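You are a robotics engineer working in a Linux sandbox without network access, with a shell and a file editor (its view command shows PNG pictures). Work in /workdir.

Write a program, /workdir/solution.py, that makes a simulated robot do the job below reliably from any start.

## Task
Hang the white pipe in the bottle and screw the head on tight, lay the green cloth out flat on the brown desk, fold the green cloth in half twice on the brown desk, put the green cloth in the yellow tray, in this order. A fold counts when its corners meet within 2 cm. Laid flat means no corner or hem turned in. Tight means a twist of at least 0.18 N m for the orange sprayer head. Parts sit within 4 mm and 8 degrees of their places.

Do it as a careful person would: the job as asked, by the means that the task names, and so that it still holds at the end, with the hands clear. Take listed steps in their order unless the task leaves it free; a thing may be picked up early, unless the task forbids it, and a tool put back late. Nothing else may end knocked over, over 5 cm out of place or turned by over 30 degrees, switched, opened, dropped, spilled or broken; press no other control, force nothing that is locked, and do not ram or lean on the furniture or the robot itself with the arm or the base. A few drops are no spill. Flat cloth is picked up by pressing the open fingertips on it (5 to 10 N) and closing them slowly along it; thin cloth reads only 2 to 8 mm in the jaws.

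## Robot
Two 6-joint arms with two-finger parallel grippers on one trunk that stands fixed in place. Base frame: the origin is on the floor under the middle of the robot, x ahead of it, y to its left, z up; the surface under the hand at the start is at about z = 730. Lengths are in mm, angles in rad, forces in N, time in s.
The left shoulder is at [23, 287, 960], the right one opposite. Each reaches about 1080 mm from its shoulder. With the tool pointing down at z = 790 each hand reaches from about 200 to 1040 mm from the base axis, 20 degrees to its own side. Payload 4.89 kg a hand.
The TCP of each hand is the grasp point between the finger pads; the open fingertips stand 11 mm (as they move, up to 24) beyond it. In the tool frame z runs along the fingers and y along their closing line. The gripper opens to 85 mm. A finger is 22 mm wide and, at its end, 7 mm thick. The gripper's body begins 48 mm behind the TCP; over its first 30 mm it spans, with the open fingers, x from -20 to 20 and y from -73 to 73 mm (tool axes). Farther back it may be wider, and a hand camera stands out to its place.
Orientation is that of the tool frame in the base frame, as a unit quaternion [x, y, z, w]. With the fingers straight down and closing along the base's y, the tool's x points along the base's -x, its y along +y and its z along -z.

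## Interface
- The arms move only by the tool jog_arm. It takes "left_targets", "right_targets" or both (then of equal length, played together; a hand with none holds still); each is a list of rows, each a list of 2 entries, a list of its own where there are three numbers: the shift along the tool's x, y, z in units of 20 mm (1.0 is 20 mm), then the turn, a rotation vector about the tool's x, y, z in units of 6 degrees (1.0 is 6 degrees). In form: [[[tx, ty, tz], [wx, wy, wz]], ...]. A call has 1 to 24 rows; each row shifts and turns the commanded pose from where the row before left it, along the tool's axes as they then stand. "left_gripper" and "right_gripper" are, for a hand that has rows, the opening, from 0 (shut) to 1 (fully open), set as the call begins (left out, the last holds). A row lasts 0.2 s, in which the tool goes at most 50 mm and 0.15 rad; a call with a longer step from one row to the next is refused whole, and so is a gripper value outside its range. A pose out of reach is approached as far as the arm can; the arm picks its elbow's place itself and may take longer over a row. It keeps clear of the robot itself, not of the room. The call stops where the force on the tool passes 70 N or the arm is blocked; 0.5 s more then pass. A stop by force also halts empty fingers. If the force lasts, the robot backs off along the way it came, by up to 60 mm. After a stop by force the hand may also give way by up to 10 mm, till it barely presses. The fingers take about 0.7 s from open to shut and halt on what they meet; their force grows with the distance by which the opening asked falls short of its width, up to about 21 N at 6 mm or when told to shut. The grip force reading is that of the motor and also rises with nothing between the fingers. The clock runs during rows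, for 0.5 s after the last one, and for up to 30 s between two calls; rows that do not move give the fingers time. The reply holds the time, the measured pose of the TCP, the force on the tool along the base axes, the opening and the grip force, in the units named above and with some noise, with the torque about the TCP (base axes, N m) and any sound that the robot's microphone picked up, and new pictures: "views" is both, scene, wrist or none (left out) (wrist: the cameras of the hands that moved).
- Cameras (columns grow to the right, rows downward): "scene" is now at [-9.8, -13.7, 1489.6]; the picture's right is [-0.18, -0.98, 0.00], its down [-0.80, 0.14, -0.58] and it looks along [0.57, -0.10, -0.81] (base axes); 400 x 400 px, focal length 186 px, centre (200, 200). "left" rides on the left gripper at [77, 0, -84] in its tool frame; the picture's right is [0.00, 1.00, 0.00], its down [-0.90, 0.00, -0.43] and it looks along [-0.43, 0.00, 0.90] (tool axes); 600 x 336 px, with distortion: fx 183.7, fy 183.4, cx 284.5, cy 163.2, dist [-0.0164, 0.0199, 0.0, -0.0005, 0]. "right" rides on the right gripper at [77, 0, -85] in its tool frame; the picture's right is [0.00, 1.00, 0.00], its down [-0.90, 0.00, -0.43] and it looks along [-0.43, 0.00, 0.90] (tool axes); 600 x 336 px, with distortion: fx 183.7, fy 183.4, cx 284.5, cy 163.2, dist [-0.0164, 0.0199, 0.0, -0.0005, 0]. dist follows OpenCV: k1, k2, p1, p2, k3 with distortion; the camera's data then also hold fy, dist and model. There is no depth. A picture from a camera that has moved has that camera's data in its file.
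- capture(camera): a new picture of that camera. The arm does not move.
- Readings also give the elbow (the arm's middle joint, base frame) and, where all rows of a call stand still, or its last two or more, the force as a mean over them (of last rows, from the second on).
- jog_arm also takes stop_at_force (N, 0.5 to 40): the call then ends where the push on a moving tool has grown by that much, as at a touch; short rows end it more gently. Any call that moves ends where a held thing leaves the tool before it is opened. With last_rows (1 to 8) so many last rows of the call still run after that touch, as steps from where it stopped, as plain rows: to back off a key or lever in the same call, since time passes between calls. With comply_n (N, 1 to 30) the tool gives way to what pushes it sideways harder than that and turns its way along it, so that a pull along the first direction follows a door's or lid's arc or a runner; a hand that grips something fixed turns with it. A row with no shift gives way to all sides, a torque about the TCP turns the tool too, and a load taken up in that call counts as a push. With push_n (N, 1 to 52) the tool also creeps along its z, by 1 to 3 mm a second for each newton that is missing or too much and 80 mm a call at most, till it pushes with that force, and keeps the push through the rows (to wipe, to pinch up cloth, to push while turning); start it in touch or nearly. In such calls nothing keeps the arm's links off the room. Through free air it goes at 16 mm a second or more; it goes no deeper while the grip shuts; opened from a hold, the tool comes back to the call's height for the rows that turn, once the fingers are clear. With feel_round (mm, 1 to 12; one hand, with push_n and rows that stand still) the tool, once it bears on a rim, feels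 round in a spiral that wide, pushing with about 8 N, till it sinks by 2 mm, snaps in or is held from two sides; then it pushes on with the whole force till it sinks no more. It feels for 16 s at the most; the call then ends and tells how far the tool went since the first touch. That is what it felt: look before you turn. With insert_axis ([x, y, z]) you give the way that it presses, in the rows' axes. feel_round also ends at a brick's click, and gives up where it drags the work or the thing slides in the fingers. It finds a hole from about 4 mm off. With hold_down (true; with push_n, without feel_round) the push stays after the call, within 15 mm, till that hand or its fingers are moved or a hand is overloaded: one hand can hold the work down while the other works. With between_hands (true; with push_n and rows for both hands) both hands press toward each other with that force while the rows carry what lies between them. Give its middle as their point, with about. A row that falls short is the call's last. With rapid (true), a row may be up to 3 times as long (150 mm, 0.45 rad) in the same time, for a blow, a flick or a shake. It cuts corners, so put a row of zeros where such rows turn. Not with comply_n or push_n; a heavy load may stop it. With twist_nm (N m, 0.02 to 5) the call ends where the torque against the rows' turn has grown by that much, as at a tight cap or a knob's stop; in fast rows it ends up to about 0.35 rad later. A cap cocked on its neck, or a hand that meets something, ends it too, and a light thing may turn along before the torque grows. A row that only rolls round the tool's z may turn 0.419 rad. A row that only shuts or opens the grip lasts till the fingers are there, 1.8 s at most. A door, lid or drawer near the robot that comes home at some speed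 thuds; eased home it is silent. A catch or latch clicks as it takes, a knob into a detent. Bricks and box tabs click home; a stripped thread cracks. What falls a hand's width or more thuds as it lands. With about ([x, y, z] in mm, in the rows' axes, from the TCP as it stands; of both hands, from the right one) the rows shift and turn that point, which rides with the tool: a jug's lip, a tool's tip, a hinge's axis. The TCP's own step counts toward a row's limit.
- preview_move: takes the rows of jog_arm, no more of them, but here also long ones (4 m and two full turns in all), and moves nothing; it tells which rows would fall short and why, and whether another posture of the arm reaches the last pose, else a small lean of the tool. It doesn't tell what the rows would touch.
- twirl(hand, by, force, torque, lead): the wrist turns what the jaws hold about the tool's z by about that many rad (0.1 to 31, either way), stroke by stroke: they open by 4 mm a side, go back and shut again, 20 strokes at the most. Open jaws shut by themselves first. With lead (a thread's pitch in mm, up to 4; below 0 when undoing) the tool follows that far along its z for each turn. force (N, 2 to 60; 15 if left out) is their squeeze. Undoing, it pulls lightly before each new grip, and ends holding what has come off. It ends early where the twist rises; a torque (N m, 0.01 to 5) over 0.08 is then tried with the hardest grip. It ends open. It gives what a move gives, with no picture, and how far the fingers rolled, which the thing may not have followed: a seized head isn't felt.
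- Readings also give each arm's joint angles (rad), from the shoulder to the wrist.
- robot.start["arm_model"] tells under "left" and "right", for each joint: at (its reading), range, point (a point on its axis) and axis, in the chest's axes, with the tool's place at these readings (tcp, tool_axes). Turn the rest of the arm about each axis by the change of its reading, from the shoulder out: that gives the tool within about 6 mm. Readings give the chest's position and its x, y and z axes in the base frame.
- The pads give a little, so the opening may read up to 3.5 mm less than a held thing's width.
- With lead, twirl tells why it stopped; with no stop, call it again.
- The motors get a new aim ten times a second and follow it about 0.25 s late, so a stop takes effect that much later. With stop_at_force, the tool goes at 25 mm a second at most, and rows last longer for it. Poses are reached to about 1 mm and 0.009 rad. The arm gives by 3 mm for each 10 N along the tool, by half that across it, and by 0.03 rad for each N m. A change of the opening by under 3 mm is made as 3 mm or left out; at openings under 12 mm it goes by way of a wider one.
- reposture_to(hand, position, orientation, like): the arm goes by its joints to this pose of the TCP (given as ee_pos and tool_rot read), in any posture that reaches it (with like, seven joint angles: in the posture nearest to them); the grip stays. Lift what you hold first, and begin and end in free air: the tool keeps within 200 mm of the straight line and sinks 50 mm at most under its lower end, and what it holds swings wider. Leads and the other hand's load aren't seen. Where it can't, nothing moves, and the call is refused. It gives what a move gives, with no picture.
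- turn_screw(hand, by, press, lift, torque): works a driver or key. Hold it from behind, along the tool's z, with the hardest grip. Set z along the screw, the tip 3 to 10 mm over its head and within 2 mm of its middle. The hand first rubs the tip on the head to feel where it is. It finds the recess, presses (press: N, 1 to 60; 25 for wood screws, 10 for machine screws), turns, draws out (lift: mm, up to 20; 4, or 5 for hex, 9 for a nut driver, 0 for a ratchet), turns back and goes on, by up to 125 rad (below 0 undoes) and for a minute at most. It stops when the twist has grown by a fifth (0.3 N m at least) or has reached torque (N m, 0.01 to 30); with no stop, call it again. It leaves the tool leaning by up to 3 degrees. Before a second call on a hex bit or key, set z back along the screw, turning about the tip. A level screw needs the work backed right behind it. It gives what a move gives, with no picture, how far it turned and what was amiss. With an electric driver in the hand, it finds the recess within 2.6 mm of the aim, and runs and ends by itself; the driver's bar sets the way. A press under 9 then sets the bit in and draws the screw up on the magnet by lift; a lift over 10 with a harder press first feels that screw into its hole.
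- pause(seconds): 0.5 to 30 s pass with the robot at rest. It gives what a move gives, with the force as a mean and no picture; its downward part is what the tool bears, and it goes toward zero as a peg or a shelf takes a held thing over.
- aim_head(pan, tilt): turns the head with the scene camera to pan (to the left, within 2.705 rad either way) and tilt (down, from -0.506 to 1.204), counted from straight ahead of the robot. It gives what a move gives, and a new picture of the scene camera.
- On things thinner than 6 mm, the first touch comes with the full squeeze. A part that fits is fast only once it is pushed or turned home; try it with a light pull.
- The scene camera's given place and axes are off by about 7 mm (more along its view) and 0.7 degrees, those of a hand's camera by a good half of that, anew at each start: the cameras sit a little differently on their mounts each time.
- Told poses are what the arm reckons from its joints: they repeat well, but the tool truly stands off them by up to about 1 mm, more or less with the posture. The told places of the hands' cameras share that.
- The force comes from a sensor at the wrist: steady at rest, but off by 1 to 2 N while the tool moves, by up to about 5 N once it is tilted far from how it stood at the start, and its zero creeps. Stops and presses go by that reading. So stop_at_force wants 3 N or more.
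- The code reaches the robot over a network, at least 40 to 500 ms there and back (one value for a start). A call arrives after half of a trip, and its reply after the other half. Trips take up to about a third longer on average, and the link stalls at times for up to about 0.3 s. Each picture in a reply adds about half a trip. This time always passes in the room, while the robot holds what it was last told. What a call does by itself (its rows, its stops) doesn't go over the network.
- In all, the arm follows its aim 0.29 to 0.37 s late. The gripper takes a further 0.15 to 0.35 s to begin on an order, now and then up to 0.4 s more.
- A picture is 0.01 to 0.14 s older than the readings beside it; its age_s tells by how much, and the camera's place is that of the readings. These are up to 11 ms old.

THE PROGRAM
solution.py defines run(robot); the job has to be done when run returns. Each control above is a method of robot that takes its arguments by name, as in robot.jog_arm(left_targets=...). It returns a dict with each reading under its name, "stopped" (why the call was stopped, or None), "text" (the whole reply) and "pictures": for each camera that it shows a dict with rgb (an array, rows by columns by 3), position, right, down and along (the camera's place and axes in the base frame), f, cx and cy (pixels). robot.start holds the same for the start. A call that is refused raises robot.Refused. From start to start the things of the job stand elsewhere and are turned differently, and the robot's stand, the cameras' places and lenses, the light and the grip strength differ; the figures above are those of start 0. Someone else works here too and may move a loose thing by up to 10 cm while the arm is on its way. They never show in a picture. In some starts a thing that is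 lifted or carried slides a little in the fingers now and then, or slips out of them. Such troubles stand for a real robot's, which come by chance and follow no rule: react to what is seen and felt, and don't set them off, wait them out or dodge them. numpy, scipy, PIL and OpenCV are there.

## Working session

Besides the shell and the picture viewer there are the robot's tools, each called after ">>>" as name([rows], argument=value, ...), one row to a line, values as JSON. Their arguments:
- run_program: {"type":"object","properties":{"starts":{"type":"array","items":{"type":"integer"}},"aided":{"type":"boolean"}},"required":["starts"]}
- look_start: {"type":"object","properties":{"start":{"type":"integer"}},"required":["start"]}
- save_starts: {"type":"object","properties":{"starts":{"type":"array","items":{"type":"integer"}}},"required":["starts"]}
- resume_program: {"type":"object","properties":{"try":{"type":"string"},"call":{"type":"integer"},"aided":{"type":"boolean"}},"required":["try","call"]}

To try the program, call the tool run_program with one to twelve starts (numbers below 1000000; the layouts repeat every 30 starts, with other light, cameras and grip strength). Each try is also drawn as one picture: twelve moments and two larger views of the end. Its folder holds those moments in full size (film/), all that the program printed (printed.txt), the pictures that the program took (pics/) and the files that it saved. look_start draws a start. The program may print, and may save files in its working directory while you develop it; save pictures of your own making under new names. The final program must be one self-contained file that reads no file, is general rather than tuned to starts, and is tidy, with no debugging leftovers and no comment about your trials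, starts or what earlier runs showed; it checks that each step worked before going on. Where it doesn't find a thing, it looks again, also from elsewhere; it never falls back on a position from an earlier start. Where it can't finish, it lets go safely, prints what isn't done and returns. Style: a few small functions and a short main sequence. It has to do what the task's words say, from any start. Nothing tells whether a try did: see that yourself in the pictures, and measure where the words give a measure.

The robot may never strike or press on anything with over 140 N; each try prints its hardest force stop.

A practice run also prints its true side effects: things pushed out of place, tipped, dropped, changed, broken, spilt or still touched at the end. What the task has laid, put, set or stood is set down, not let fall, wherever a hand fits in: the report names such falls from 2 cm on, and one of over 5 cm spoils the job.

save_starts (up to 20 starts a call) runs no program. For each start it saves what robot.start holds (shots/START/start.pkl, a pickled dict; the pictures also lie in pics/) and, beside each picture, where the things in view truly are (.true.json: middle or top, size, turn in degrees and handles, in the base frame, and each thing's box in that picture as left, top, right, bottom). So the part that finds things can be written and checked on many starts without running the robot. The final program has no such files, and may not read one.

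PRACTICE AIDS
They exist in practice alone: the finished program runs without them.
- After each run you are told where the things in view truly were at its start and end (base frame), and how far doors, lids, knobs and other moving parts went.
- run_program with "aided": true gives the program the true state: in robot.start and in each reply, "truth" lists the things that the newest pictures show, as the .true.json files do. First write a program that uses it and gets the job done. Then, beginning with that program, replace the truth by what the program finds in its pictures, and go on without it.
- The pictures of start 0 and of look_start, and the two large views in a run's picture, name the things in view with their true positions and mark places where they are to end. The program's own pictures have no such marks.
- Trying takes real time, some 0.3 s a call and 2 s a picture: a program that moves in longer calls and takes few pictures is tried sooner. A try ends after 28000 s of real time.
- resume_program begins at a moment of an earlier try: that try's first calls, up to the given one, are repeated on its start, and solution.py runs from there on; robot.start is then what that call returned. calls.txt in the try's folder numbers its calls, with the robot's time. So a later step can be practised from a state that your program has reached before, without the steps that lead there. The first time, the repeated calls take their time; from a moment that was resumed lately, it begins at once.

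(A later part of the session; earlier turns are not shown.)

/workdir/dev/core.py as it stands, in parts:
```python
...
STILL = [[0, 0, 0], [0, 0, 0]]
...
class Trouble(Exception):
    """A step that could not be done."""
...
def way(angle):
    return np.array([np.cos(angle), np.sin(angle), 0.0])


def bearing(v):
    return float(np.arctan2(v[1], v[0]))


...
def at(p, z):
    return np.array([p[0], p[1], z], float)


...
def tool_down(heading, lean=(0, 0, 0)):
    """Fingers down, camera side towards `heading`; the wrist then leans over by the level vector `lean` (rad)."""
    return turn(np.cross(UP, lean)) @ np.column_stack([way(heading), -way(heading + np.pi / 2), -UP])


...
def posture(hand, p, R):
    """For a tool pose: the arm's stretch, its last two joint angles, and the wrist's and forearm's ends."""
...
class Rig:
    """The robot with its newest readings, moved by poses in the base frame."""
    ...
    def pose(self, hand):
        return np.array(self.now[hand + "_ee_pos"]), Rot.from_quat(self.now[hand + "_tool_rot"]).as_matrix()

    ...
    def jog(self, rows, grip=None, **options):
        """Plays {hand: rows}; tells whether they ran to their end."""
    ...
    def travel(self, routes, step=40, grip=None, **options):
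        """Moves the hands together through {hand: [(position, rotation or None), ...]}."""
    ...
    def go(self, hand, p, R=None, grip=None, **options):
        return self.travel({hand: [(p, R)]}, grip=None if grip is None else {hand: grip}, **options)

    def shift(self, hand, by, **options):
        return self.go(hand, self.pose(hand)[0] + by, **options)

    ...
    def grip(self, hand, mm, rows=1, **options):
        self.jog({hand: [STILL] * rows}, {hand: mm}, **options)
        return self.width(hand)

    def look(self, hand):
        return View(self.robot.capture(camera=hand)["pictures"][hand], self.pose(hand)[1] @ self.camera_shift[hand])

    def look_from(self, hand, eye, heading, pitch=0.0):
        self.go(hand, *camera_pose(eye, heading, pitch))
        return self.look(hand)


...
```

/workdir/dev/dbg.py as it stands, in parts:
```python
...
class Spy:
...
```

```bash
cd /workdir/dev; ls -la; cat core.py
```

```text
total 80
drwxr-xr-x 2 agent agent 4096 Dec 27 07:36 .
drwxr-xr-x 9 agent agent 4096 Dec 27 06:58 ..
-rw-r--r-- 1 agent agent 2433 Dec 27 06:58 base.py
-rw-r--r-- 1 agent agent  673 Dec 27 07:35 cl.py
-rw-r--r-- 1 agent agent 7630 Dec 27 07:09 core.py
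-rw-r--r-- 1 agent agent 2718 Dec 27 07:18 dbg.py
-rw-r--r-- 1 agent agent 1190 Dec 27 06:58 e1.py
-rw-r--r-- 1 agent agent 1336 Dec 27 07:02 e2.py
-rw-r--r-- 1 agent agent 1464 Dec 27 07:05 e3.py
-rw-r--r-- 1 agent agent 1505 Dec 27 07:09 e4.py
-rw-r--r-- 1 agent agent 3343 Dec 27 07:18 e5.py
-rw-r--r-- 1 agent agent 1520 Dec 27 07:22 e6.py
-rw-r--r-- 1 agent agent 1107 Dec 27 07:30 e7.py
-rw-r--r-- 1 agent agent  633 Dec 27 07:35 e8.py
-rw-r--r-- 1 agent agent 1075 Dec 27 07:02 kin_test.py
-rwxr-xr-x 1 agent agent  145 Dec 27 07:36 last.sh
-rwxr-xr-x 1 agent agent   93 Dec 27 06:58 mk.sh
-rwxr-xr-x 1 agent agent  813 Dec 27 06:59 mont.py
import numpy as np
import cv2
from scipy import ndimage
from scipy.optimize import least_squares
from scipy.spatial.transform import Rotation as Rot

UP = np.array([0.0, 0.0, 1.0])
HANDS = ("left", "right")
SIDE = {"left": 1, "right": -1}
STILL = [[0, 0, 0], [0, 0, 0]]
CAMERA_AT = np.array([77.0, 0.0, -84.5])
CAMERA_PITCH = 0.444


class Trouble(Exception):
    """A step that could not be done."""


def unit(v):
    v = np.asarray(v, float)
    return v / max(np.linalg.norm(v), 1e-9)


def dist(a, b):
    return float(np.linalg.norm(np.subtract(a, b)))


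def way(angle):
    return np.array([np.cos(angle), np.sin(angle), 0.0])


def bearing(v):
    return float(np.arctan2(v[1], v[0]))


def wrap(angle):
    return (angle + np.pi) % (2 * np.pi) - np.pi


def at(p, z):
    return np.array([p[0], p[1], z], float)


def turn(rotvec):
    return Rot.from_rotvec(rotvec).as_matrix()


def tool_down(heading, lean=(0, 0, 0)):
    """Fingers down, camera side towards `heading`; the wrist then leans over by the level vector `lean` (rad)."""
    return turn(np.cross(UP, lean)) @ np.column_stack([way(heading), -way(heading + np.pi / 2), -UP])


def heading_and_lean(R):
    """The inverse of tool_down."""
    back = -R[:, 2]
    lean = unit(back * [1, 1, 0]) * np.arccos(np.clip(back[2], -1, 1))
    return bearing(turn(-np.cross(UP, lean)) @ R[:, 0]), lean


def posture(hand, p, R):
    """For a tool pose: the arm's stretch, its last two joint angles, and the wrist's and forearm's ends."""
    base = np.array([60.0, 420.0 * SIDE[hand], 960.0])
    wrist = p - 242 * R[:, 2]
    w = wrist - base
    swing = bearing(w) + SIDE[hand] * np.arcsin(min(134 / np.hypot(w[0], w[1]), 1))
    across = way(swing + np.pi / 2)
    link = unit(np.cross(R[:, 2], across))
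    forearm = wrist - 100 * link + 127 * SIDE[hand] * across
    roll = np.arctan2(np.cross(-link, R[:, 0]) @ R[:, 2], -link @ R[:, 0])
    return dist(forearm, base), np.arccos(np.clip(R[:, 2] @ across, -1, 1)), roll, wrist, forearm


def reachable(hand, p, R):
    stretch, bend, roll, _, _ = posture(hand, p, R)
    return 230 < stretch < 800 and 0.3 < bend < np.pi - 0.3 and abs(roll) < 2.9


def glide(hand, start, end, n):
    """n poses from start to end, rolling the way that keeps the wrist inside its range."""
    (p0, R0), (p1, R1) = start, end
    (h0, lean0), (h1, lean1) = heading_and_lean(R0), heading_and_lean(R1)
    roll = posture(hand, p0, R0)[2] - posture(hand, p1, R1)[2]
    h1 = h0 + roll + wrap(h1 - h0 - roll)
    return [(p0 + (p1 - p0) * s, tool_down(h0 + (h1 - h0) * s, lean0 + (lean1 - lean0) * s))
            for s in np.arange(1, n + 1) / n]


def to_rows(start, poses):
    rows = []
    for (p0, R0), (p1, R1) in zip([start] + poses, poses):
        rows.append([(R0.T @ (p1 - p0) / 20).tolist(),
                     (Rot.from_matrix(R0.T @ R1).as_rotvec(degrees=True) / 6).tolist()])
    return rows


class Rig:
    """The robot with its newest readings, moved by poses in the base frame."""

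    def __init__(self, robot):
        self.robot = robot
        self.now = robot.start
        self.camera_shift = {hand: np.zeros(3) for hand in HANDS}

    def pose(self, hand):
        return np.array(self.now[hand + "_ee_pos"]), Rot.from_quat(self.now[hand + "_tool_rot"]).as_matrix()

    def width(self, hand):
        return self.now[hand + "_width"]

    def force(self, hand):
        return np.array(self.now[hand + "_ft_force"])

    def jog(self, rows, grip=None, **options):
        """Plays {hand: rows}; tells whether they ran to their end."""
        for hand, mm in (grip or {}).items():
            options[hand + "_gripper"] = float(np.clip(mm / 85, 0, 1))
        for first in range(0, len(next(iter(rows.values()))), 24):
            targets = {hand + "_targets": r[first:first + 24] for hand, r in rows.items()}
            self.now = self.robot.jog_arm(**targets, **options)
            if self.now["stopped"]:
                return False
        return True

    def travel(self, routes, step=40, grip=None, **options):
        """Moves the hands together through {hand: [(position, rotation or None), ...]}."""
        poses = {hand: [self.pose(hand)] for hand in routes}
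        for goals in zip(*routes.values()):
            legs, n = {}, 1
            for hand, (p, R) in zip(routes, goals):
                start = poses[hand][-1]
                legs[hand] = start, (np.asarray(p, float), start[1] if R is None else R)
                probe = np.array(to_rows(start, glide(hand, *legs[hand], 12)))
                shift, spin = 12 * np.linalg.norm(probe, axis=2).max(axis=0)
                n = max(n, int(np.ceil(max(shift * 20 / step, spin / 1.35))))
            for hand in routes:
                poses[hand] += glide(hand, *legs[hand], n)
        return self.jog({hand: to_rows(p[0], p[1:]) for hand, p in poses.items()}, grip, **options)

    def go(self, hand, p, R=None, grip=None, **options):
        return self.travel({hand: [(p, R)]}, grip=None if grip is None else {hand: grip}, **options)

    def shift(self, hand, by, **options):
        return self.go(hand, self.pose(hand)[0] + by, **options)

    def settle(self, hand, p, R, grip=None):
        """Goes to a pose and takes out what is left of the error."""
        self.go(hand, p, R, grip)
        self.go(hand, p, R)

    def grip(self, hand, mm, rows=1, **options):
        self.jog({hand: [STILL] * rows}, {hand: mm}, **options)
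        return self.width(hand)

    def look(self, hand):
        return View(self.robot.capture(camera=hand)["pictures"][hand], self.pose(hand)[1] @ self.camera_shift[hand])

    def look_from(self, hand, eye, heading, pitch=0.0):
        self.go(hand, *camera_pose(eye, heading, pitch))
        return self.look(hand)


def camera_pose(eye, heading, pitch=0.0):
    """The tool pose that puts its camera at `eye`, looking `pitch` away from straight down."""
    R = tool_down(heading, way(heading) * (pitch - CAMERA_PITCH))
    return np.asarray(eye, float) - R @ CAMERA_AT, R


class View:
    """A picture and the geometry of its camera."""

    def __init__(self, picture, shift=0.0):
        self.rgb = np.asarray(picture["rgb"])
        self.eye = np.array(picture["position"], float) + shift
        self.axes = np.array([picture["right"], picture["down"], picture["along"]], float)
        f = picture["f"]
        self.K = np.array([[f, 0, picture["cx"]], [0, picture.get("fy", f), picture["cy"]], [0, 0, 1]])
        self.lens = np.array(picture.get("dist", np.zeros(5)), float)

    def pixels(self, points):
        c = (np.asarray(points, float) - self.eye) @ self.axes.T
        depth = np.maximum(c[..., 2], 1e-3)
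        x, y = c[..., 0] / depth, c[..., 1] / depth
        k1, k2, p1, p2, k3 = self.lens
        r2 = np.minimum(x * x + y * y, 5.0)
        gain = 1 + r2 * (k1 + r2 * (k2 + r2 * k3))
        x, y = x * gain + 2 * p1 * x * y + p2 * (r2 + 2 * x * x), y * gain + p1 * (r2 + 2 * y * y) + 2 * p2 * x * y
        return np.stack([self.K[0, 0] * x + self.K[0, 2], self.K[1, 1] * y + self.K[1, 2]], -1)

    def rays(self, pixels):
        xy = cv2.undistortPoints(np.asarray(pixels, float).reshape(-1, 1, 2), self.K, self.lens)[:, 0]
        return np.column_stack([xy, np.ones(len(xy))]) @ self.axes

    def on_plane(self, pixels, z):
        rays = self.rays(pixels)
        return self.eye + rays * ((z - self.eye[2]) / rays[:, 2])[:, None]

    def sample(self, points, image=None):
        uv = np.clip(self.pixels(points), -1e4, 1e4).astype(np.float32)
        return cv2.remap(self.rgb if image is None else image, uv[..., 0], uv[..., 1], cv2.INTER_LINEAR)
```

```bash
cd /workdir/dev; cat dbg.py cl.py e8.py mk.sh last.sh mont.py; ls /workdir /workdir/shots/0 /workdir/shots/0/pics
```

```text
import pickle, os, sys, time, traceback
def things(r):
    return {x['name']: x for x in r.get('truth') or []}
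def fmt(x):
    if isinstance(x, np.ndarray): return str(np.round(x, 1).tolist())
    if isinstance(x, (float, np.floating)): return '%.2f' % x
    return str(x)
def log(*a):
    with open('log.txt', 'a') as f: print(*[fmt(x) for x in a], file=f)
def extra(r):
    return [l[:200] for l in r['text'].split('\n') if not l.startswith(('left_', 'right_', 'chest', 'head pan', 't:', 'right joints', 'left joints', 'stops so far'))]
def truth_line(r):
    T = things(r); out = []
    for k in ('small bottle', 'suction pipe', 'orange sprayer head', 'yellow tray'):
        if k in T: out.append('%s %s y%d t%d' % (k.split()[-1], [int(v) for v in T[k]['centre']], T[k]['yaw'], T[k]['tilt']))
    c = T.get('green cloth')
    if c: out.append('cloth %s %.2f top %d' % ([[int(v) for v in p] for p in c['own_corners']], c['lies_open'], c['top_z']))
    return out
class Spy:
    def __init__(s, robot):
        s.r = robot; s.start = robot.start; s.Refused = robot.Refused; s.n = 0; s.seen = {}; s.last = robot.start; s.truth = things(robot.start)
    def __getattr__(s, name):
        def call(**kw):
            r = getattr(s.r, name)(**kw); s.n += 1
            f = sys._getframe(1); who = []
            while f is not None:
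                if f.f_code.co_filename.endswith('solution.py') and f.f_code.co_name not in ('jog', 'travel', 'go', 'shift', 'run', 'look', 'main', '<listcomp>'): who.append(f.f_code.co_name)
                f = f.f_back
            who = '<'.join(who[:3])
            s.truth.update(things(r))
            if name == 'capture':
                cam = kw['camera']
                pickle.dump(dict(pic=r['pictures'][cam], truth=things(r), who=who, cam=cam, now={k: v for k, v in s.last.items() if k.startswith(('left_', 'right_'))}), open('c%03d.pkl' % s.n, 'wb'))
                log('#%d' % s.n, 'capture', cam, who)
            elif 't' in r and 'left_ee_pos' in r:
                s.last = r
                hs = [h for h in HANDS if h + '_targets' in kw or kw.get('hand') == h]
                log('#%d' % s.n, 't%.0f' % r['t'], who, {k: v for k, v in kw.items() if not k.endswith('_targets')} or '', *['%s %s F%s Tz%.2f w%.1f g%.0f' % (h[0], r[h + '_ee_pos'], [round(v) for v in r[h + '_ft_force']], r[h + '_torque'][2], r[h + '_width'], r[h + '_grasp_force']) for h in hs], *extra(r))
            else: log('#%d' % s.n, name, who, r['text'][:300].replace('\n', ' | '))
            new = [l for l in truth_line(r) if s.seen.get(l.split()[0]) != l]
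            for l in new: s.seen[l.split()[0]] = l
            if new: log('      =', *new)
            return r
        return call

DESK = 730.0
def corners(rig):
    return np.array(rig.robot.truth['green cloth']['own_corners'], float)
def pick_heading(hand, p, a):
    c = [a, a + np.pi]
    return min(c, key=lambda h: abs(posture(hand, at(p, 760), tool_down(h))[2]))
def pinch(rig, hand, k, inward, depth=15, opening=34, z=0):
    g = k + way(inward) * depth
    R = tool_down(pick_heading(hand, g, inward + np.pi / 2))
    rig.travel({hand: [(at(g, 850), R), (at(g, 764 + z), R)]}, grip={hand: opening})
    rig.go(hand, at(g, 745), R, step=4, stop_at_force=4)
    return rig.grip(hand, 0, 5, push_n=7)
def release(rig, hand, opening=40):
    rig.grip(hand, opening, 2); rig.shift(hand, [0, 0, 100])
def run(robot):
    robot = Spy(robot); rig = Rig(robot)
    c = np.array(robot.truth['green cloth']['centre']); K = corners(rig)
    w = pinch(rig, 'left', K[3], bearing(K[1] - K[3]))
    x = 600; y = c[1]
    rig.travel({'left': [(at(rig.pose('left')[0], 900), None), ([x, y - 150, 1150], None)]}, step=35)
    rig.travel({'left': [([x, y - 140, 1105], None), ([x, y + 20, 900], None), ([x, y + 200, 790], None), ([x, y + 230, 762], None)]}, step=25)
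    release(rig, 'left')
    rig.look_from('left', [x - 40, y + 30, 1020], np.pi, 0.0)
    K = corners(rig)
    w = pinch(rig, 'right', K[1], bearing(K[3] - K[1])) if False else 0
#!/bin/bash
cd /workdir/dev; cat "$@" > ../solution.py; python3 -m py_compile ../solution.py
#!/bin/bash
# folders of the newest run_program call
cd /workdir; N=${1:-$(ls runs | tail -1 | cut -c1-3)}; ls -d runs/${N}_* | sort -t t -k3 -n
#!/usr/bin/env python3
"""mont.py out cols scale [crop x0,y0,x1,y1] files..."""
import sys, re
from PIL import Image, ImageDraw
a=sys.argv[1:]; out=a[0]; cols=int(a[1]); sc=float(a[2]); a=a[3:]
crop=None
if re.fullmatch(r'[\d,]+',a[0]): crop=tuple(map(int,a[0].split(','))); a=a[1:]
ims=[]
for f in a:
    im=Image.open(f).convert('RGB')
    if crop: im=im.crop(crop)
    im=im.resize((int(im.width*sc),int(im.height*sc)),Image.BICUBIC if sc>1 else Image.LANCZOS)
    ImageDraw.Draw(im).text((2,2),'/'.join(f.split('/')[-3:]).replace('pics/','').replace('.png','').replace('runs/',''),fill=(255,255,0))
    ims.append(im)
w=max(i.width for i in ims); h=max(i.height for i in ims)
W=Image.new('RGB',(w*cols,h*((len(ims)+cols-1)//cols)))
for k,im in enumerate(ims): W.paste(im,((k%cols)*w,(k//cols)*h))
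W.save(out)
/workdir:
__pycache__
dev
pics
runs
shots
solution.py
start0
tmp

/workdir/shots/0:
pics
start.pkl

/workdir/shots/0/pics:
000_left.json
000_left.png
000_left.true.json
000_right.json
000_right.png
000_right.true.json
000_scene.json
000_scene.png
000_scene.true.json
```

```bash
cd /workdir/dev; cat e5.py e6.py e7.py; python3 - <<'E'
import json
d=json.load(open('/workdir/shots/0/pics/000_scene.true.json'))
for x in (d if isinstance(d,list) else d.get('things',d)):
    if 'cloth' in x.get('name',''): print(x)
E
```

```text
def preview(rig, hand, route):
    poses = [rig.pose(hand)]
    for goal in route:
        poses += glide(hand, poses[-1], goal, 22 // len(route))
    return rig.robot.preview_move(**{hand + '_targets': to_rows(poses[0], poses[1:])})
def run(robot):
    robot = Spy(robot)
    rig = Rig(robot); T = things(robot.start); h = 'right'
    bo = np.array(T['small bottle']['centre']); pi = np.array(T['suction pipe']['centre']); he = np.array(T['orange sprayer head']['centre'])
    th = np.radians(T['yellow tray']['yaw']); psi = th - np.pi / 2
    d = -way(psi) * np.cos(0.07) - UP * np.sin(0.07)
    F = pi - 65 * d
    R = tool_down(psi, way(psi) * 0.2)
    g = F - d * 14; p = g - R[:, 2] * 13
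    rig.go('left', [450, 400, 1100])
    rig.go(h, at(p, 1000), R, grip=30)
    rig.settle(h, p - R[:, 2] * 60, R)
    rig.settle(h, p, R)
    rig.grip(h, 0, 3)
    p0, R0 = rig.pose(h); Ft = R0.T @ (F - p0); dt = R0.T @ d; log(Ft, dt)
    rig.go(h, at(p, 1000)); rig.look(h)
    rig.go(h, at(bo, 1070), tool_down(np.pi))
    good = []
    for rel in np.radians([180, 150, 120, 90, 60, 30, -30, -45, -60, -90, -120, -150]):
        hd = bearing(bo - [60, -420, 0]) + rel
        R = tool_down(hd, -way(hd) * np.arctan2(-dt[0], dt[2]))
        log('rel', np.degrees(rel), *posture(h, at(bo, 1060), R))
        r = preview(rig, h, [(at(bo, 1070), tool_down(hd)), (at(bo, 1044) - R @ Ft, R), (at(bo, 886) - R @ Ft, R)])
    log({k: v for k, v in r.items() if k != 'truth'})
    hd = bearing(bo - [60, -420, 0]) + np.radians(180)
    R = tool_down(hd, -way(hd) * np.arctan2(-dt[0], dt[2]))
    rig.go(h, at(bo, 1070), tool_down(hd))
    rig.settle(h, at(bo, 884 + 160) - R @ Ft, R); rig.look(h)
    bo = np.array(robot.truth['small bottle']['centre'])
    rig.go(h, at(bo, 884 + 60) - R @ Ft, R, step=10); rig.look(h)
    rig.go(h, at(bo, 884 + 4) - R @ Ft, R, step=8); rig.look(h)
    rig.grip(h, 35, 2)
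    rig.shift(h, [0, 0, 70]); rig.look(h)
    # head
    axis = he + 14.5 * way(th)
    R = tool_down(th + np.pi)
    if abs(posture(h, at(axis, 790), R)[2]) > 2.0: R = tool_down(th)
    rig.go(h, at(axis, 1000), R, grip=50)
    rig.settle(h, at(axis, 850), R); rig.look(h)
    rig.settle(h, at(axis, 785), R); rig.look(h)
    rig.grip(h, 0, 3)
    rig.go(h, at(axis, 970)); rig.look(h)
    R0 = tool_down(bearing(bo - [60, -420, 0]) - 0.6)
    bo = np.array(robot.truth['small bottle']['centre'])
    rig.settle(h, at(bo, 965), R0); rig.look(h)
    rig.go(h, at(bo, 900), R0, step=4, stop_at_force=5)
    rig.jog({h: [STILL] * 5}, push_n=20)
    for stroke in range(4):
        for i in range(5):
            rig.jog({h: [[[0, 0, 0], [0, 0, 1.25]]] * 8 + [STILL] * 3}, push_n=20, twist_nm=0.3)
            if rig.now['stopped']: break
        if rig.now['stopped']: break
        p, R = rig.pose(h)
        rig.jog({h: [[[0, 0, -0.3], [0, 0, 0]]]}); rig.grip(h, 60, 2)
        rig.go(h, at(bo, p[2] + 45)); 
        hd = heading_and_lean(R)[0]
        for k in (1, 2): rig.go(h, at(bo, p[2] + 45), tool_down(hd + k * np.pi / 2))
        rig.settle(h, at(bo, p[2]), tool_down(hd + np.pi)); rig.grip(h, 0, 3)
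        rig.jog({h: [STILL] * 5}, push_n=20)
        for i in range(3):
            rig.jog({h: [[[0, 0, 0], [0, 0, 1.25]]] * 8 + [STILL] * 3}, push_n=20, twist_nm=0.3)
            if rig.now['stopped']: break
        break
    rig.look(h)
def run(robot):
    robot = Spy(robot)
    rig = Rig(robot); h = 'right'
    rig.shift(h, [0, 0, 80]); rig.look(h)
    T = robot.truth
    bo = np.array(T['small bottle']['centre']); he = np.array(T['orange sprayer head']['centre']); th = np.radians(T['orange sprayer head']['yaw'])
    axis = he + 14.5 * way(th)
    R = tool_down(th + np.pi)
    rig.settle(h, at(axis, 850), R); rig.look(h)
    rig.settle(h, at(axis, 785), R); rig.look(h)
    rig.grip(h, 0, 3)
    rig.go(h, at(axis, 970)); rig.look(h)
    R0 = tool_down(bearing(bo - [60, -420, 0]) - 0.6)
    bo = np.array(robot.truth['small bottle']['centre'])
    rig.settle(h, at(bo, 965), R0); rig.look(h)
    rig.go(h, at(bo, 900), R0, step=4, stop_at_force=5)
    rig.jog({h: [STILL] * 5}, push_n=20)
    for stroke in range(4):
        for i in range(5 if stroke == 0 else 3):
            rig.jog({h: [[[0, 0, 0], [0, 0, 2.5]]] * 4 + [STILL] * 3}, push_n=20, twist_nm=0.3)
            if rig.now['stopped']: break
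        if rig.now['stopped']: break
        p, R = rig.pose(h)
        rig.jog({h: [[[0, 0, -0.3], [0, 0, 0]]]}); rig.grip(h, 60, 2)
        rig.go(h, at(bo, p[2] + 45)); 
        hd = heading_and_lean(R)[0]
        rig.settle(h, at(bo, p[2] + 45), tool_down(hd + np.pi))
        rig.settle(h, at(bo, p[2]), tool_down(hd + np.pi)); rig.grip(h, 0, 3)
        rig.jog({h: [STILL] * 5}, push_n=20)
    rig.jog({h: [STILL] * 5})
    rig.look(h)
    for i in range(4):
        rig.jog({h: [[[0, 0, 0], [0, 0, 0.25]]] * 4 + [STILL] * 4}, push_n=20)
def run(robot):
    robot = Spy(robot)
    rig = Rig(robot); h = 'right'
    p, R = rig.pose(h); bo = np.array([514, -255, 809.])
    rig.jog({h: [[[0, 0, -0.3], [0, 0, 0]]]}); rig.grip(h, 60, 2)
    rig.go(h, at(bo, p[2] + 45))
    hd = heading_and_lean(R)[0]
    rig.go(h, at(bo, p[2] + 45), tool_down(hd + np.pi))
    rig.settle(h, at(bo, p[2]), tool_down(hd + np.pi)); rig.grip(h, 0, 3)
    rig.jog({h: [[[0, 0, 0], [0, 0, 3]]] * 5}, push_n=8)
    a = bearing(bo - [60, 420, 0]) - 0.15
    RL = tool_down(a + np.pi, -way(a) * np.radians(62))
    pl = at(bo, 812) - RL[:, 2] * 8
    log(*posture('left', pl, RL))
    rig.go('left', pl - RL[:, 2] * 120 + [0, 0, 60], RL); rig.look('left')
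    rig.go('left', pl - RL[:, 2] * 60, RL); rig.look('left')
    rig.go('left', pl, RL, step=10, stop_at_force=6); rig.look('left'); rig.look('right')
    robot.aim_head(pan=-0.4, tilt=0.9)
    rig.grip('left', 0, 3)
    for i in range(14):
        rig.jog({h: [[[0, 0, 0], [0, 0, 0.25 if i else 1]]] * 4 + [STILL] * 3}, push_n=8)
        log('   left T', rig.now['left_torque'], 'right T', rig.now['right_torque'])
{'name': 'green cloth', 'centre': [594.0, 196.0, 753.0], 'corners': [[551.0, 287.0, 731.0], [587.0, 111.0, 731.0], [629.0, 97.0, 747.0], [641.0, 296.0, 732.0]], 'top_z': 801.0, 'own_corners': [[619.0, 189.0, 734.0], [629.0, 97.0, 747.0], [576.0, 127.0, 737.0], [641.0, 296.0, 732.0]], 'lies_open': 0.19, 'box': [115, 185, 155, 207]}
```

View /workdir/start0/pics/000_left.png

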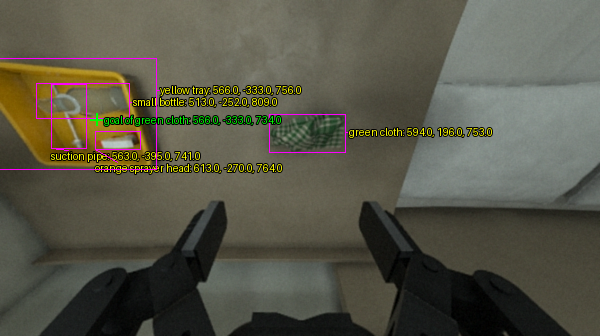

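```bash
cd /workdir/dev; cat > cl.py <<'E'

DESK = 730.0
def corners(rig):
    return np.array(rig.robot.truth['green cloth']['own_corners'], float)
def refresh(rig):
    rig.robot.capture(camera='scene'); return corners(rig)
def pick_heading(hand, p, a):
    c = [a, a + np.pi]
    return min(c, key=lambda h: abs(posture(hand, at(p, 760), tool_down(h))[2]))
def pinch(rig, hand, k, inward, depth=20, opening=50, z=0, push=7):
    g = k + way(inward) * depth
    R = tool_down(pick_heading(hand, g, inward + np.pi / 2))
    rig.travel({hand: [(at(g, 850), R), (at(g, 764 + z), R)]}, grip={hand: opening})
    rig.go(hand, at(g, 745), R, step=4, stop_at_force=4)
    return rig.grip(hand, 0, 5, push_n=push)
def release(rig, hand, opening=40):
    rig.grip(hand, opening, 2); rig.shift(hand, [0, 0, 100])
def take(rig, hand, i):
    for k in range(4):
        K = corners(rig)
        w = pinch(rig, hand, K[i], bearing(K.mean(0) - K[i]), depth=20 + 4 * k, opening=50)
        if w > 1: return w
        release(rig, hand); rig.look(hand)
    raise Trouble('no pinch')
E
cat > e9.py <<'E'
def run(robot):
    robot = Spy(robot); rig = Rig(robot)
    take(rig, 'left', 3)
    x = 480; y = 200
    rig.go('right', [450, -200, 1000], tool_down(0.6))
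    rig.travel({'left': [(at(rig.pose('left')[0], 900), None), ([x, y - 100, 1160], None)]}, step=35)
    rig.look('right')
    rig.travel({'left': [([x, y - 90, 1115], None), ([x, y + 60, 980], None), ([x, y + 200, 900], None)]}, step=25)
    rig.look_from('right', [x - 40, y - 120, 950], np.pi, 0.0)
    take(rig, 'right', 1)
    RL = tool_down(0, [0, .5, 0]); RR = tool_down(0, [0, -.5, 0])
    RL = RR = None
    rig.travel({'left': [([x, y + 170, 950], RL), ([x, y + 170, 1020], RL)], 'right': [([x, y - 170, 900], RR), ([x, y - 170, 1020], RR)]}, step=25)
    rig.travel({'left': [([x, y + 200, 1020], RL)], 'right': [([x, y - 200, 1020], RR)]}, step=4, stop_at_force=3)
    refresh(rig)
    yl = rig.pose('left')[0][1]; yr = rig.pose('right')[0][1]
    path = [(x + 150, 1000), (x + 150, 945), (x + 20, 800), (x - 50, 765)]
    rig.travel({'left': [([a, yl, z], None) for a, z in path], 'right': [([a, yr, z], None) for a, z in path]}, step=25)
    rig.jog({'left': [STILL] * 2, 'right': [STILL] * 2}, grip={'left': 40, 'right': 40})
    rig.travel({'left': [([x - 50, yl, 860], None)], 'right': [([x - 50, yr, 860], None)]})
    rig.go('right', [450, -200, 1000])
    rig.look_from('left', [x, y, 980], np.pi, 0.0)
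E
./mk.sh core.py dbg.py cl.py e9.py
```

```text
(no output)
```

>>> run_program(starts=[0,2,3,6], aided=true)

```text
start 0: the program ran to its end; ended at 58 s after 21 calls; force stops 0; side effects: none; picture: runs/014_start0/film.png
truly, at the start (base frame, mm): small bottle middle [513.0, -252.0, 809.0], turned 88.0 degrees; suction pipe middle [563.0, -395.0, 741.0], turned 88.0 degrees; orange sprayer head middle [613.0, -270.0, 764.0], turned 88.0 degrees; green cloth middle [594.0, 196.0, 753.0], its own corners [[619.0, 189.0, 734.0], [629.0, 97.0, 747.0], [576.0, 127.0, 737.0], [641.0, 296.0, 732.0]], 19% lying open; brown desk top [613.0, -95.0, 730.0], turned -90.0 degrees; round tray top [566.0, -333.0, 734.0], turned 88.0 degrees; yellow tray middle [566.0, -333.0, 756.0], turned 88.0 degrees
truly, at the end (base frame, mm): small bottle middle [513.0, -252.0, 809.0], turned 88.0 degrees; suction pipe middle [563.0, -395.0, 741.0], turned 88.0 degrees; orange sprayer head middle [613.0, -270.0, 764.0], turned 88.0 degrees; green cloth middle [447.0, 209.0, 735.0], its own corners [[544.0, 185.0, 731.0], [414.0, 17.0, 740.0], [594.0, 244.0, 731.0], [390.0, 403.0, 731.0]], 55% lying open; brown desk top [613.0, -95.0, 730.0], turned -90.0 degrees; round tray top [566.0, -333.0, 734.0], turned 88.0 degrees; yellow tray middle [566.0, -333.0, 756.0], turned 88.0 degrees

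start 2: the program ran to its end; ended at 49 s after 21 calls; force stops 0; side effects: none; picture: runs/014_start2/film.png
truly, at the start (base frame, mm): small bottle middle [401.0, -266.0, 809.0], turned 163.0 degrees; suction pipe middle [552.0, -256.0, 741.0], turned 163.0 degrees; orange sprayer head middle [446.0, -175.0, 764.0], turned 163.0 degrees; green cloth middle [540.0, 185.0, 749.0], its own corners [[590.0, 203.0, 732.0], [637.0, 119.0, 758.0], [498.0, 191.0, 731.0], [552.0, 293.0, 738.0]], 27% lying open; brown desk top [613.0, -45.0, 730.0], turned -90.0 degrees; round tray top [494.0, -237.0, 734.0], turned 163.0 degrees; yellow tray middle [494.0, -237.0, 756.0], turned 163.0 degrees
truly, at the end (base frame, mm): small bottle middle [401.0, -266.0, 809.0], turned 163.0 degrees; suction pipe middle [552.0, -256.0, 741.0], turned 163.0 degrees; orange sprayer head middle [446.0, -175.0, 764.0], turned 163.0 degrees; green cloth middle [434.0, 179.0, 736.0], its own corners [[583.0, 158.0, 731.0], [411.0, -7.0, 738.0], [512.0, 265.0, 731.0], [389.0, 361.0, 736.0]], 53% lying open; brown desk top [613.0, -45.0, 730.0], turned -90.0 degrees; round tray top [494.0, -237.0, 734.0], turned 163.0 degrees; yellow tray middle [494.0, -237.0, 756.0], turned 163.0 degrees

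start 3: the program ran to its end; ended at 54 s after 21 calls; force stops 0; side effects: none; picture: runs/014_start3/film.png
truly, at the start (base frame, mm): small bottle middle [558.0, -317.0, 809.0], turned 136.0 degrees; suction pipe middle [698.0, -375.0, 741.0], turned 136.0 degrees; orange sprayer head middle [639.0, -255.0, 764.0], turned 136.0 degrees; green cloth middle [583.0, 212.0, 752.0], its own corners [[627.0, 196.0, 731.0], [616.0, 111.0, 741.0], [529.0, 259.0, 733.0], [650.0, 283.0, 731.0]], 23% lying open; brown desk top [663.0, -95.0, 730.0], turned -90.0 degrees; round tray top [654.0, -332.0, 734.0], turned 136.0 degrees; yellow tray middle [654.0, -332.0, 756.0], turned 136.0 degrees
truly, at the end (base frame, mm): small bottle middle [558.0, -317.0, 809.0], turned 136.0 degrees; suction pipe middle [698.0, -375.0, 741.0], turned 136.0 degrees; orange sprayer head middle [639.0, -255.0, 764.0], turned 136.0 degrees; green cloth middle [435.0, 209.0, 737.0], its own corners [[600.0, 185.0, 731.0], [390.0, 34.0, 731.0], [363.0, 251.0, 731.0], [438.0, 394.0, 731.0]], 65% lying open; brown desk top [663.0, -95.0, 730.0], turned -90.0 degrees; round tray top [654.0, -332.0, 734.0], turned 136.0 degrees; yellow tray middle [654.0, -332.0, 756.0], turned 136.0 degrees

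start 6: the program ran to its end; ended at 62 s after 21 calls; force stops 0; side effects: none; picture: runs/014_start6/film.png
truly, at the start (base frame, mm): small bottle middle [437.0, -352.0, 809.0], turned -162.0 degrees; suction pipe middle [555.0, -257.0, 741.0], turned -162.0 degrees; orange sprayer head middle [421.0, -253.0, 764.0], turned -162.0 degrees; green cloth middle [584.0, 294.0, 752.0], its own corners [[612.0, 296.0, 731.0], [642.0, 221.0, 745.0], [592.0, 204.0, 731.0], [602.0, 397.0, 731.0]], 20% lying open; brown desk top [613.0, -45.0, 730.0], turned -90.0 degrees; round tray top [496.0, -275.0, 734.0], turned -162.0 degrees; yellow tray middle [496.0, -275.0, 756.0], turned -162.0 degrees
truly, at the end (base frame, mm): small bottle middle [437.0, -352.0, 809.0], turned -162.0 degrees; suction pipe middle [555.0, -257.0, 741.0], turned -162.0 degrees; orange sprayer head middle [421.0, -253.0, 764.0], turned -162.0 degrees; green cloth middle [430.0, 203.0, 736.0], its own corners [[462.0, 189.0, 731.0], [419.0, 2.0, 731.0], [582.0, 247.0, 731.0], [374.0, 396.0, 731.0]], 59% lying open; brown desk top [613.0, -45.0, 730.0], turned -90.0 degrees; round tray top [496.0, -275.0, 734.0], turned -162.0 degrees; yellow tray middle [496.0, -275.0, 756.0], turned -162.0 degrees
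```

```bash
cd /workdir; cat runs/014_start0/log.txt | cut -c1-230; ls runs/014_start0/pics; dev/mont.py tmp/m.png 3 0.8 $(for s in 0 2 3 6; do ls runs/014_start$s/pics/*.png | grep -v 000_ | grep -v scene; done)
```

```text
#1 t3 pinch<take {'left_gripper': 0.5882352941176471} l [637.4, 276.6, 764.1] F[-1, 1, 0] Tz0.02 w50.5 g0
      = bottle [513, -252, 809] y88 t0 pipe [563, -395, 741] y88 t86 head [613, -270, 764] y88 t0 tray [566, -333, 756] y88 t0 cloth [[619, 189, 734], [629, 97, 747], [576, 127, 737], [641, 296, 732]] 0.19 top 801
#2 t5 pinch<take {'stop_at_force': 4} l [637.4, 276.5, 752.4] F[0, 1, 1] Tz0.00 w50.5 g1 stopped in row 5 (left hand): the force on the tool changed by as much as was asked; the commanded pose now lies on the row's line, as far al
      = cloth [[619, 189, 734], [629, 97, 747], [575, 128, 737], [641, 299, 732]] 0.19 top 793
#3 t11 grip<pinch<take {'push_n': 7, 'left_gripper': 0.0} l [637.3, 275.8, 755.5] F[0, 0, 7] Tz0.02 w2.0 g7
      = cloth [[618, 187, 731], [624, 97, 747], [574, 133, 738], [635, 279, 730]] 0.19 top 792
#4 t16   r [449.5, -199.4, 999.8] F[0, 0, 0] Tz0.00 w85.2 g0
#5 t20   l [479.1, 98.4, 1157.0] F[0, 0, -1] Tz-0.01 w2.0 g8
      = cloth [[480, 152, 860], [411, 33, 763], [485, 178, 926], [476, 108, 1131]] 0.18 top 1146
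#6 capture right 
      = cloth [[470, 160, 861], [414, 29, 764], [493, 186, 929], [475, 108, 1131]] 0.19 top 1146
#7 t24   l [479.2, 401.2, 900.7] F[0, 0, 0] Tz0.02 w2.0 g8
      = cloth [[471, 245, 731], [414, 80, 737], [494, 321, 733], [476, 411, 874]] 0.51 top 889
#8 t29 look_from  r [472.7, 80.4, 840.5] F[0, -1, 1] Tz-0.04 w85.2 g0
      = cloth [[471, 245, 731], [414, 80, 737], [493, 321, 733], [476, 411, 875]] 0.51 top 890
#9 capture right look_from
#10 t31 pinch<take {'right_gripper': 0.5882352941176471} r [419.9, 99.4, 764.5] F[0, 0, 0] Tz0.00 w50.0 g0
#11 t33 pinch<take {'stop_at_force': 4} r [419.0, 99.6, 752.1] F[0, 0, 1] Tz-0.01 w50.5 g0 stopped in row 5 (right hand): the force on the tool changed by as much as was asked; the commanded pose now lies on the row's line, as far
      = cloth [[471, 245, 731], [414, 81, 737], [493, 321, 733], [476, 411, 875]] 0.51 top 890
#12 t40 grip<pinch<take {'push_n': 7, 'right_gripper': 0.0} r [420.0, 100.5, 755.2] F[1, 0, 6] Tz0.00 w3.5 g6
      = cloth [[481, 224, 731], [419, 100, 739], [497, 315, 732], [476, 411, 875]] 0.50 top 890
#13 t43   l [479.7, 370.0, 1019.7] F[0, 0, 0] Tz0.00 w2.0 g7 r [479.9, 28.9, 1016.6] F[0, 0, 0] Tz-0.01 w3.5 g6
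      = cloth [[448, 162, 801], [479, 29, 1001], [495, 228, 822], [476, 380, 993]] 0.33 top 1008
#14 t45  {'stop_at_force': 3} l [480.8, 389.8, 1019.3] F[0, -3, 0] Tz0.05 w2.5 g8 r [480.2, 10.0, 1018.6] F[0, 3, 0] Tz0.03 w3.5 g6 stopped in row 8 (right hand): the force on the tool changed by as much as was asked; the commande
      = cloth [[439, 171, 824], [479, 10, 1003], [497, 222, 856], [459, 407, 992]] 0.40 top 1008
#15 capture scene refresh
      = cloth [[429, 171, 825], [479, 10, 1003], [513, 221, 852], [459, 407, 992]] 0.40 top 1008
#16 t50   l [429.7, 389.8, 765.5] F[0, -3, 0] Tz0.05 w2.5 g8 r [431.2, 9.0, 765.2] F[0, 4, 0] Tz0.04 w3.5 g6
      = cloth [[543, 177, 731], [430, 9, 749], [588, 228, 731], [405, 406, 737]] 0.51 top 754
#17 t52  {'left_gripper': 0.47058823529411764, 'right_gripper': 0.47058823529411764} l [429.4, 391.1, 765.2] F[0, 1, 0] Tz0.01 w40.5 g0 r [431.1, 9.1, 765.2] F[0, 0, 0] Tz0.01 w40.8 g0
      = cloth [[544, 185, 731], [414, 17, 740], [594, 244, 731], [390, 403, 731]] 0.55 top 755
#18 t53   l [430.0, 388.9, 860.6] F[0, 0, 0] Tz0.01 w40.5 g0 r [429.0, 10.3, 860.1] F[0, 0, 0] Tz0.00 w40.8 g0
#19 t56   r [449.6, -200.0, 1000.1] F[0, 0, 0] Tz0.01 w40.8 g0
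#20 t58 look_from  l [512.7, 199.7, 869.5] F[0, 0, 0] Tz-0.01 w40.5 g0
#21 capture left look_from
000_left.json
000_left.png
000_right.json
000_right.png
000_scene.json
000_scene.png
008_right.json
008_right.png
012_right.json
012_right.png
020_scene.json
020_scene.png
028_left.json
028_left.png
```

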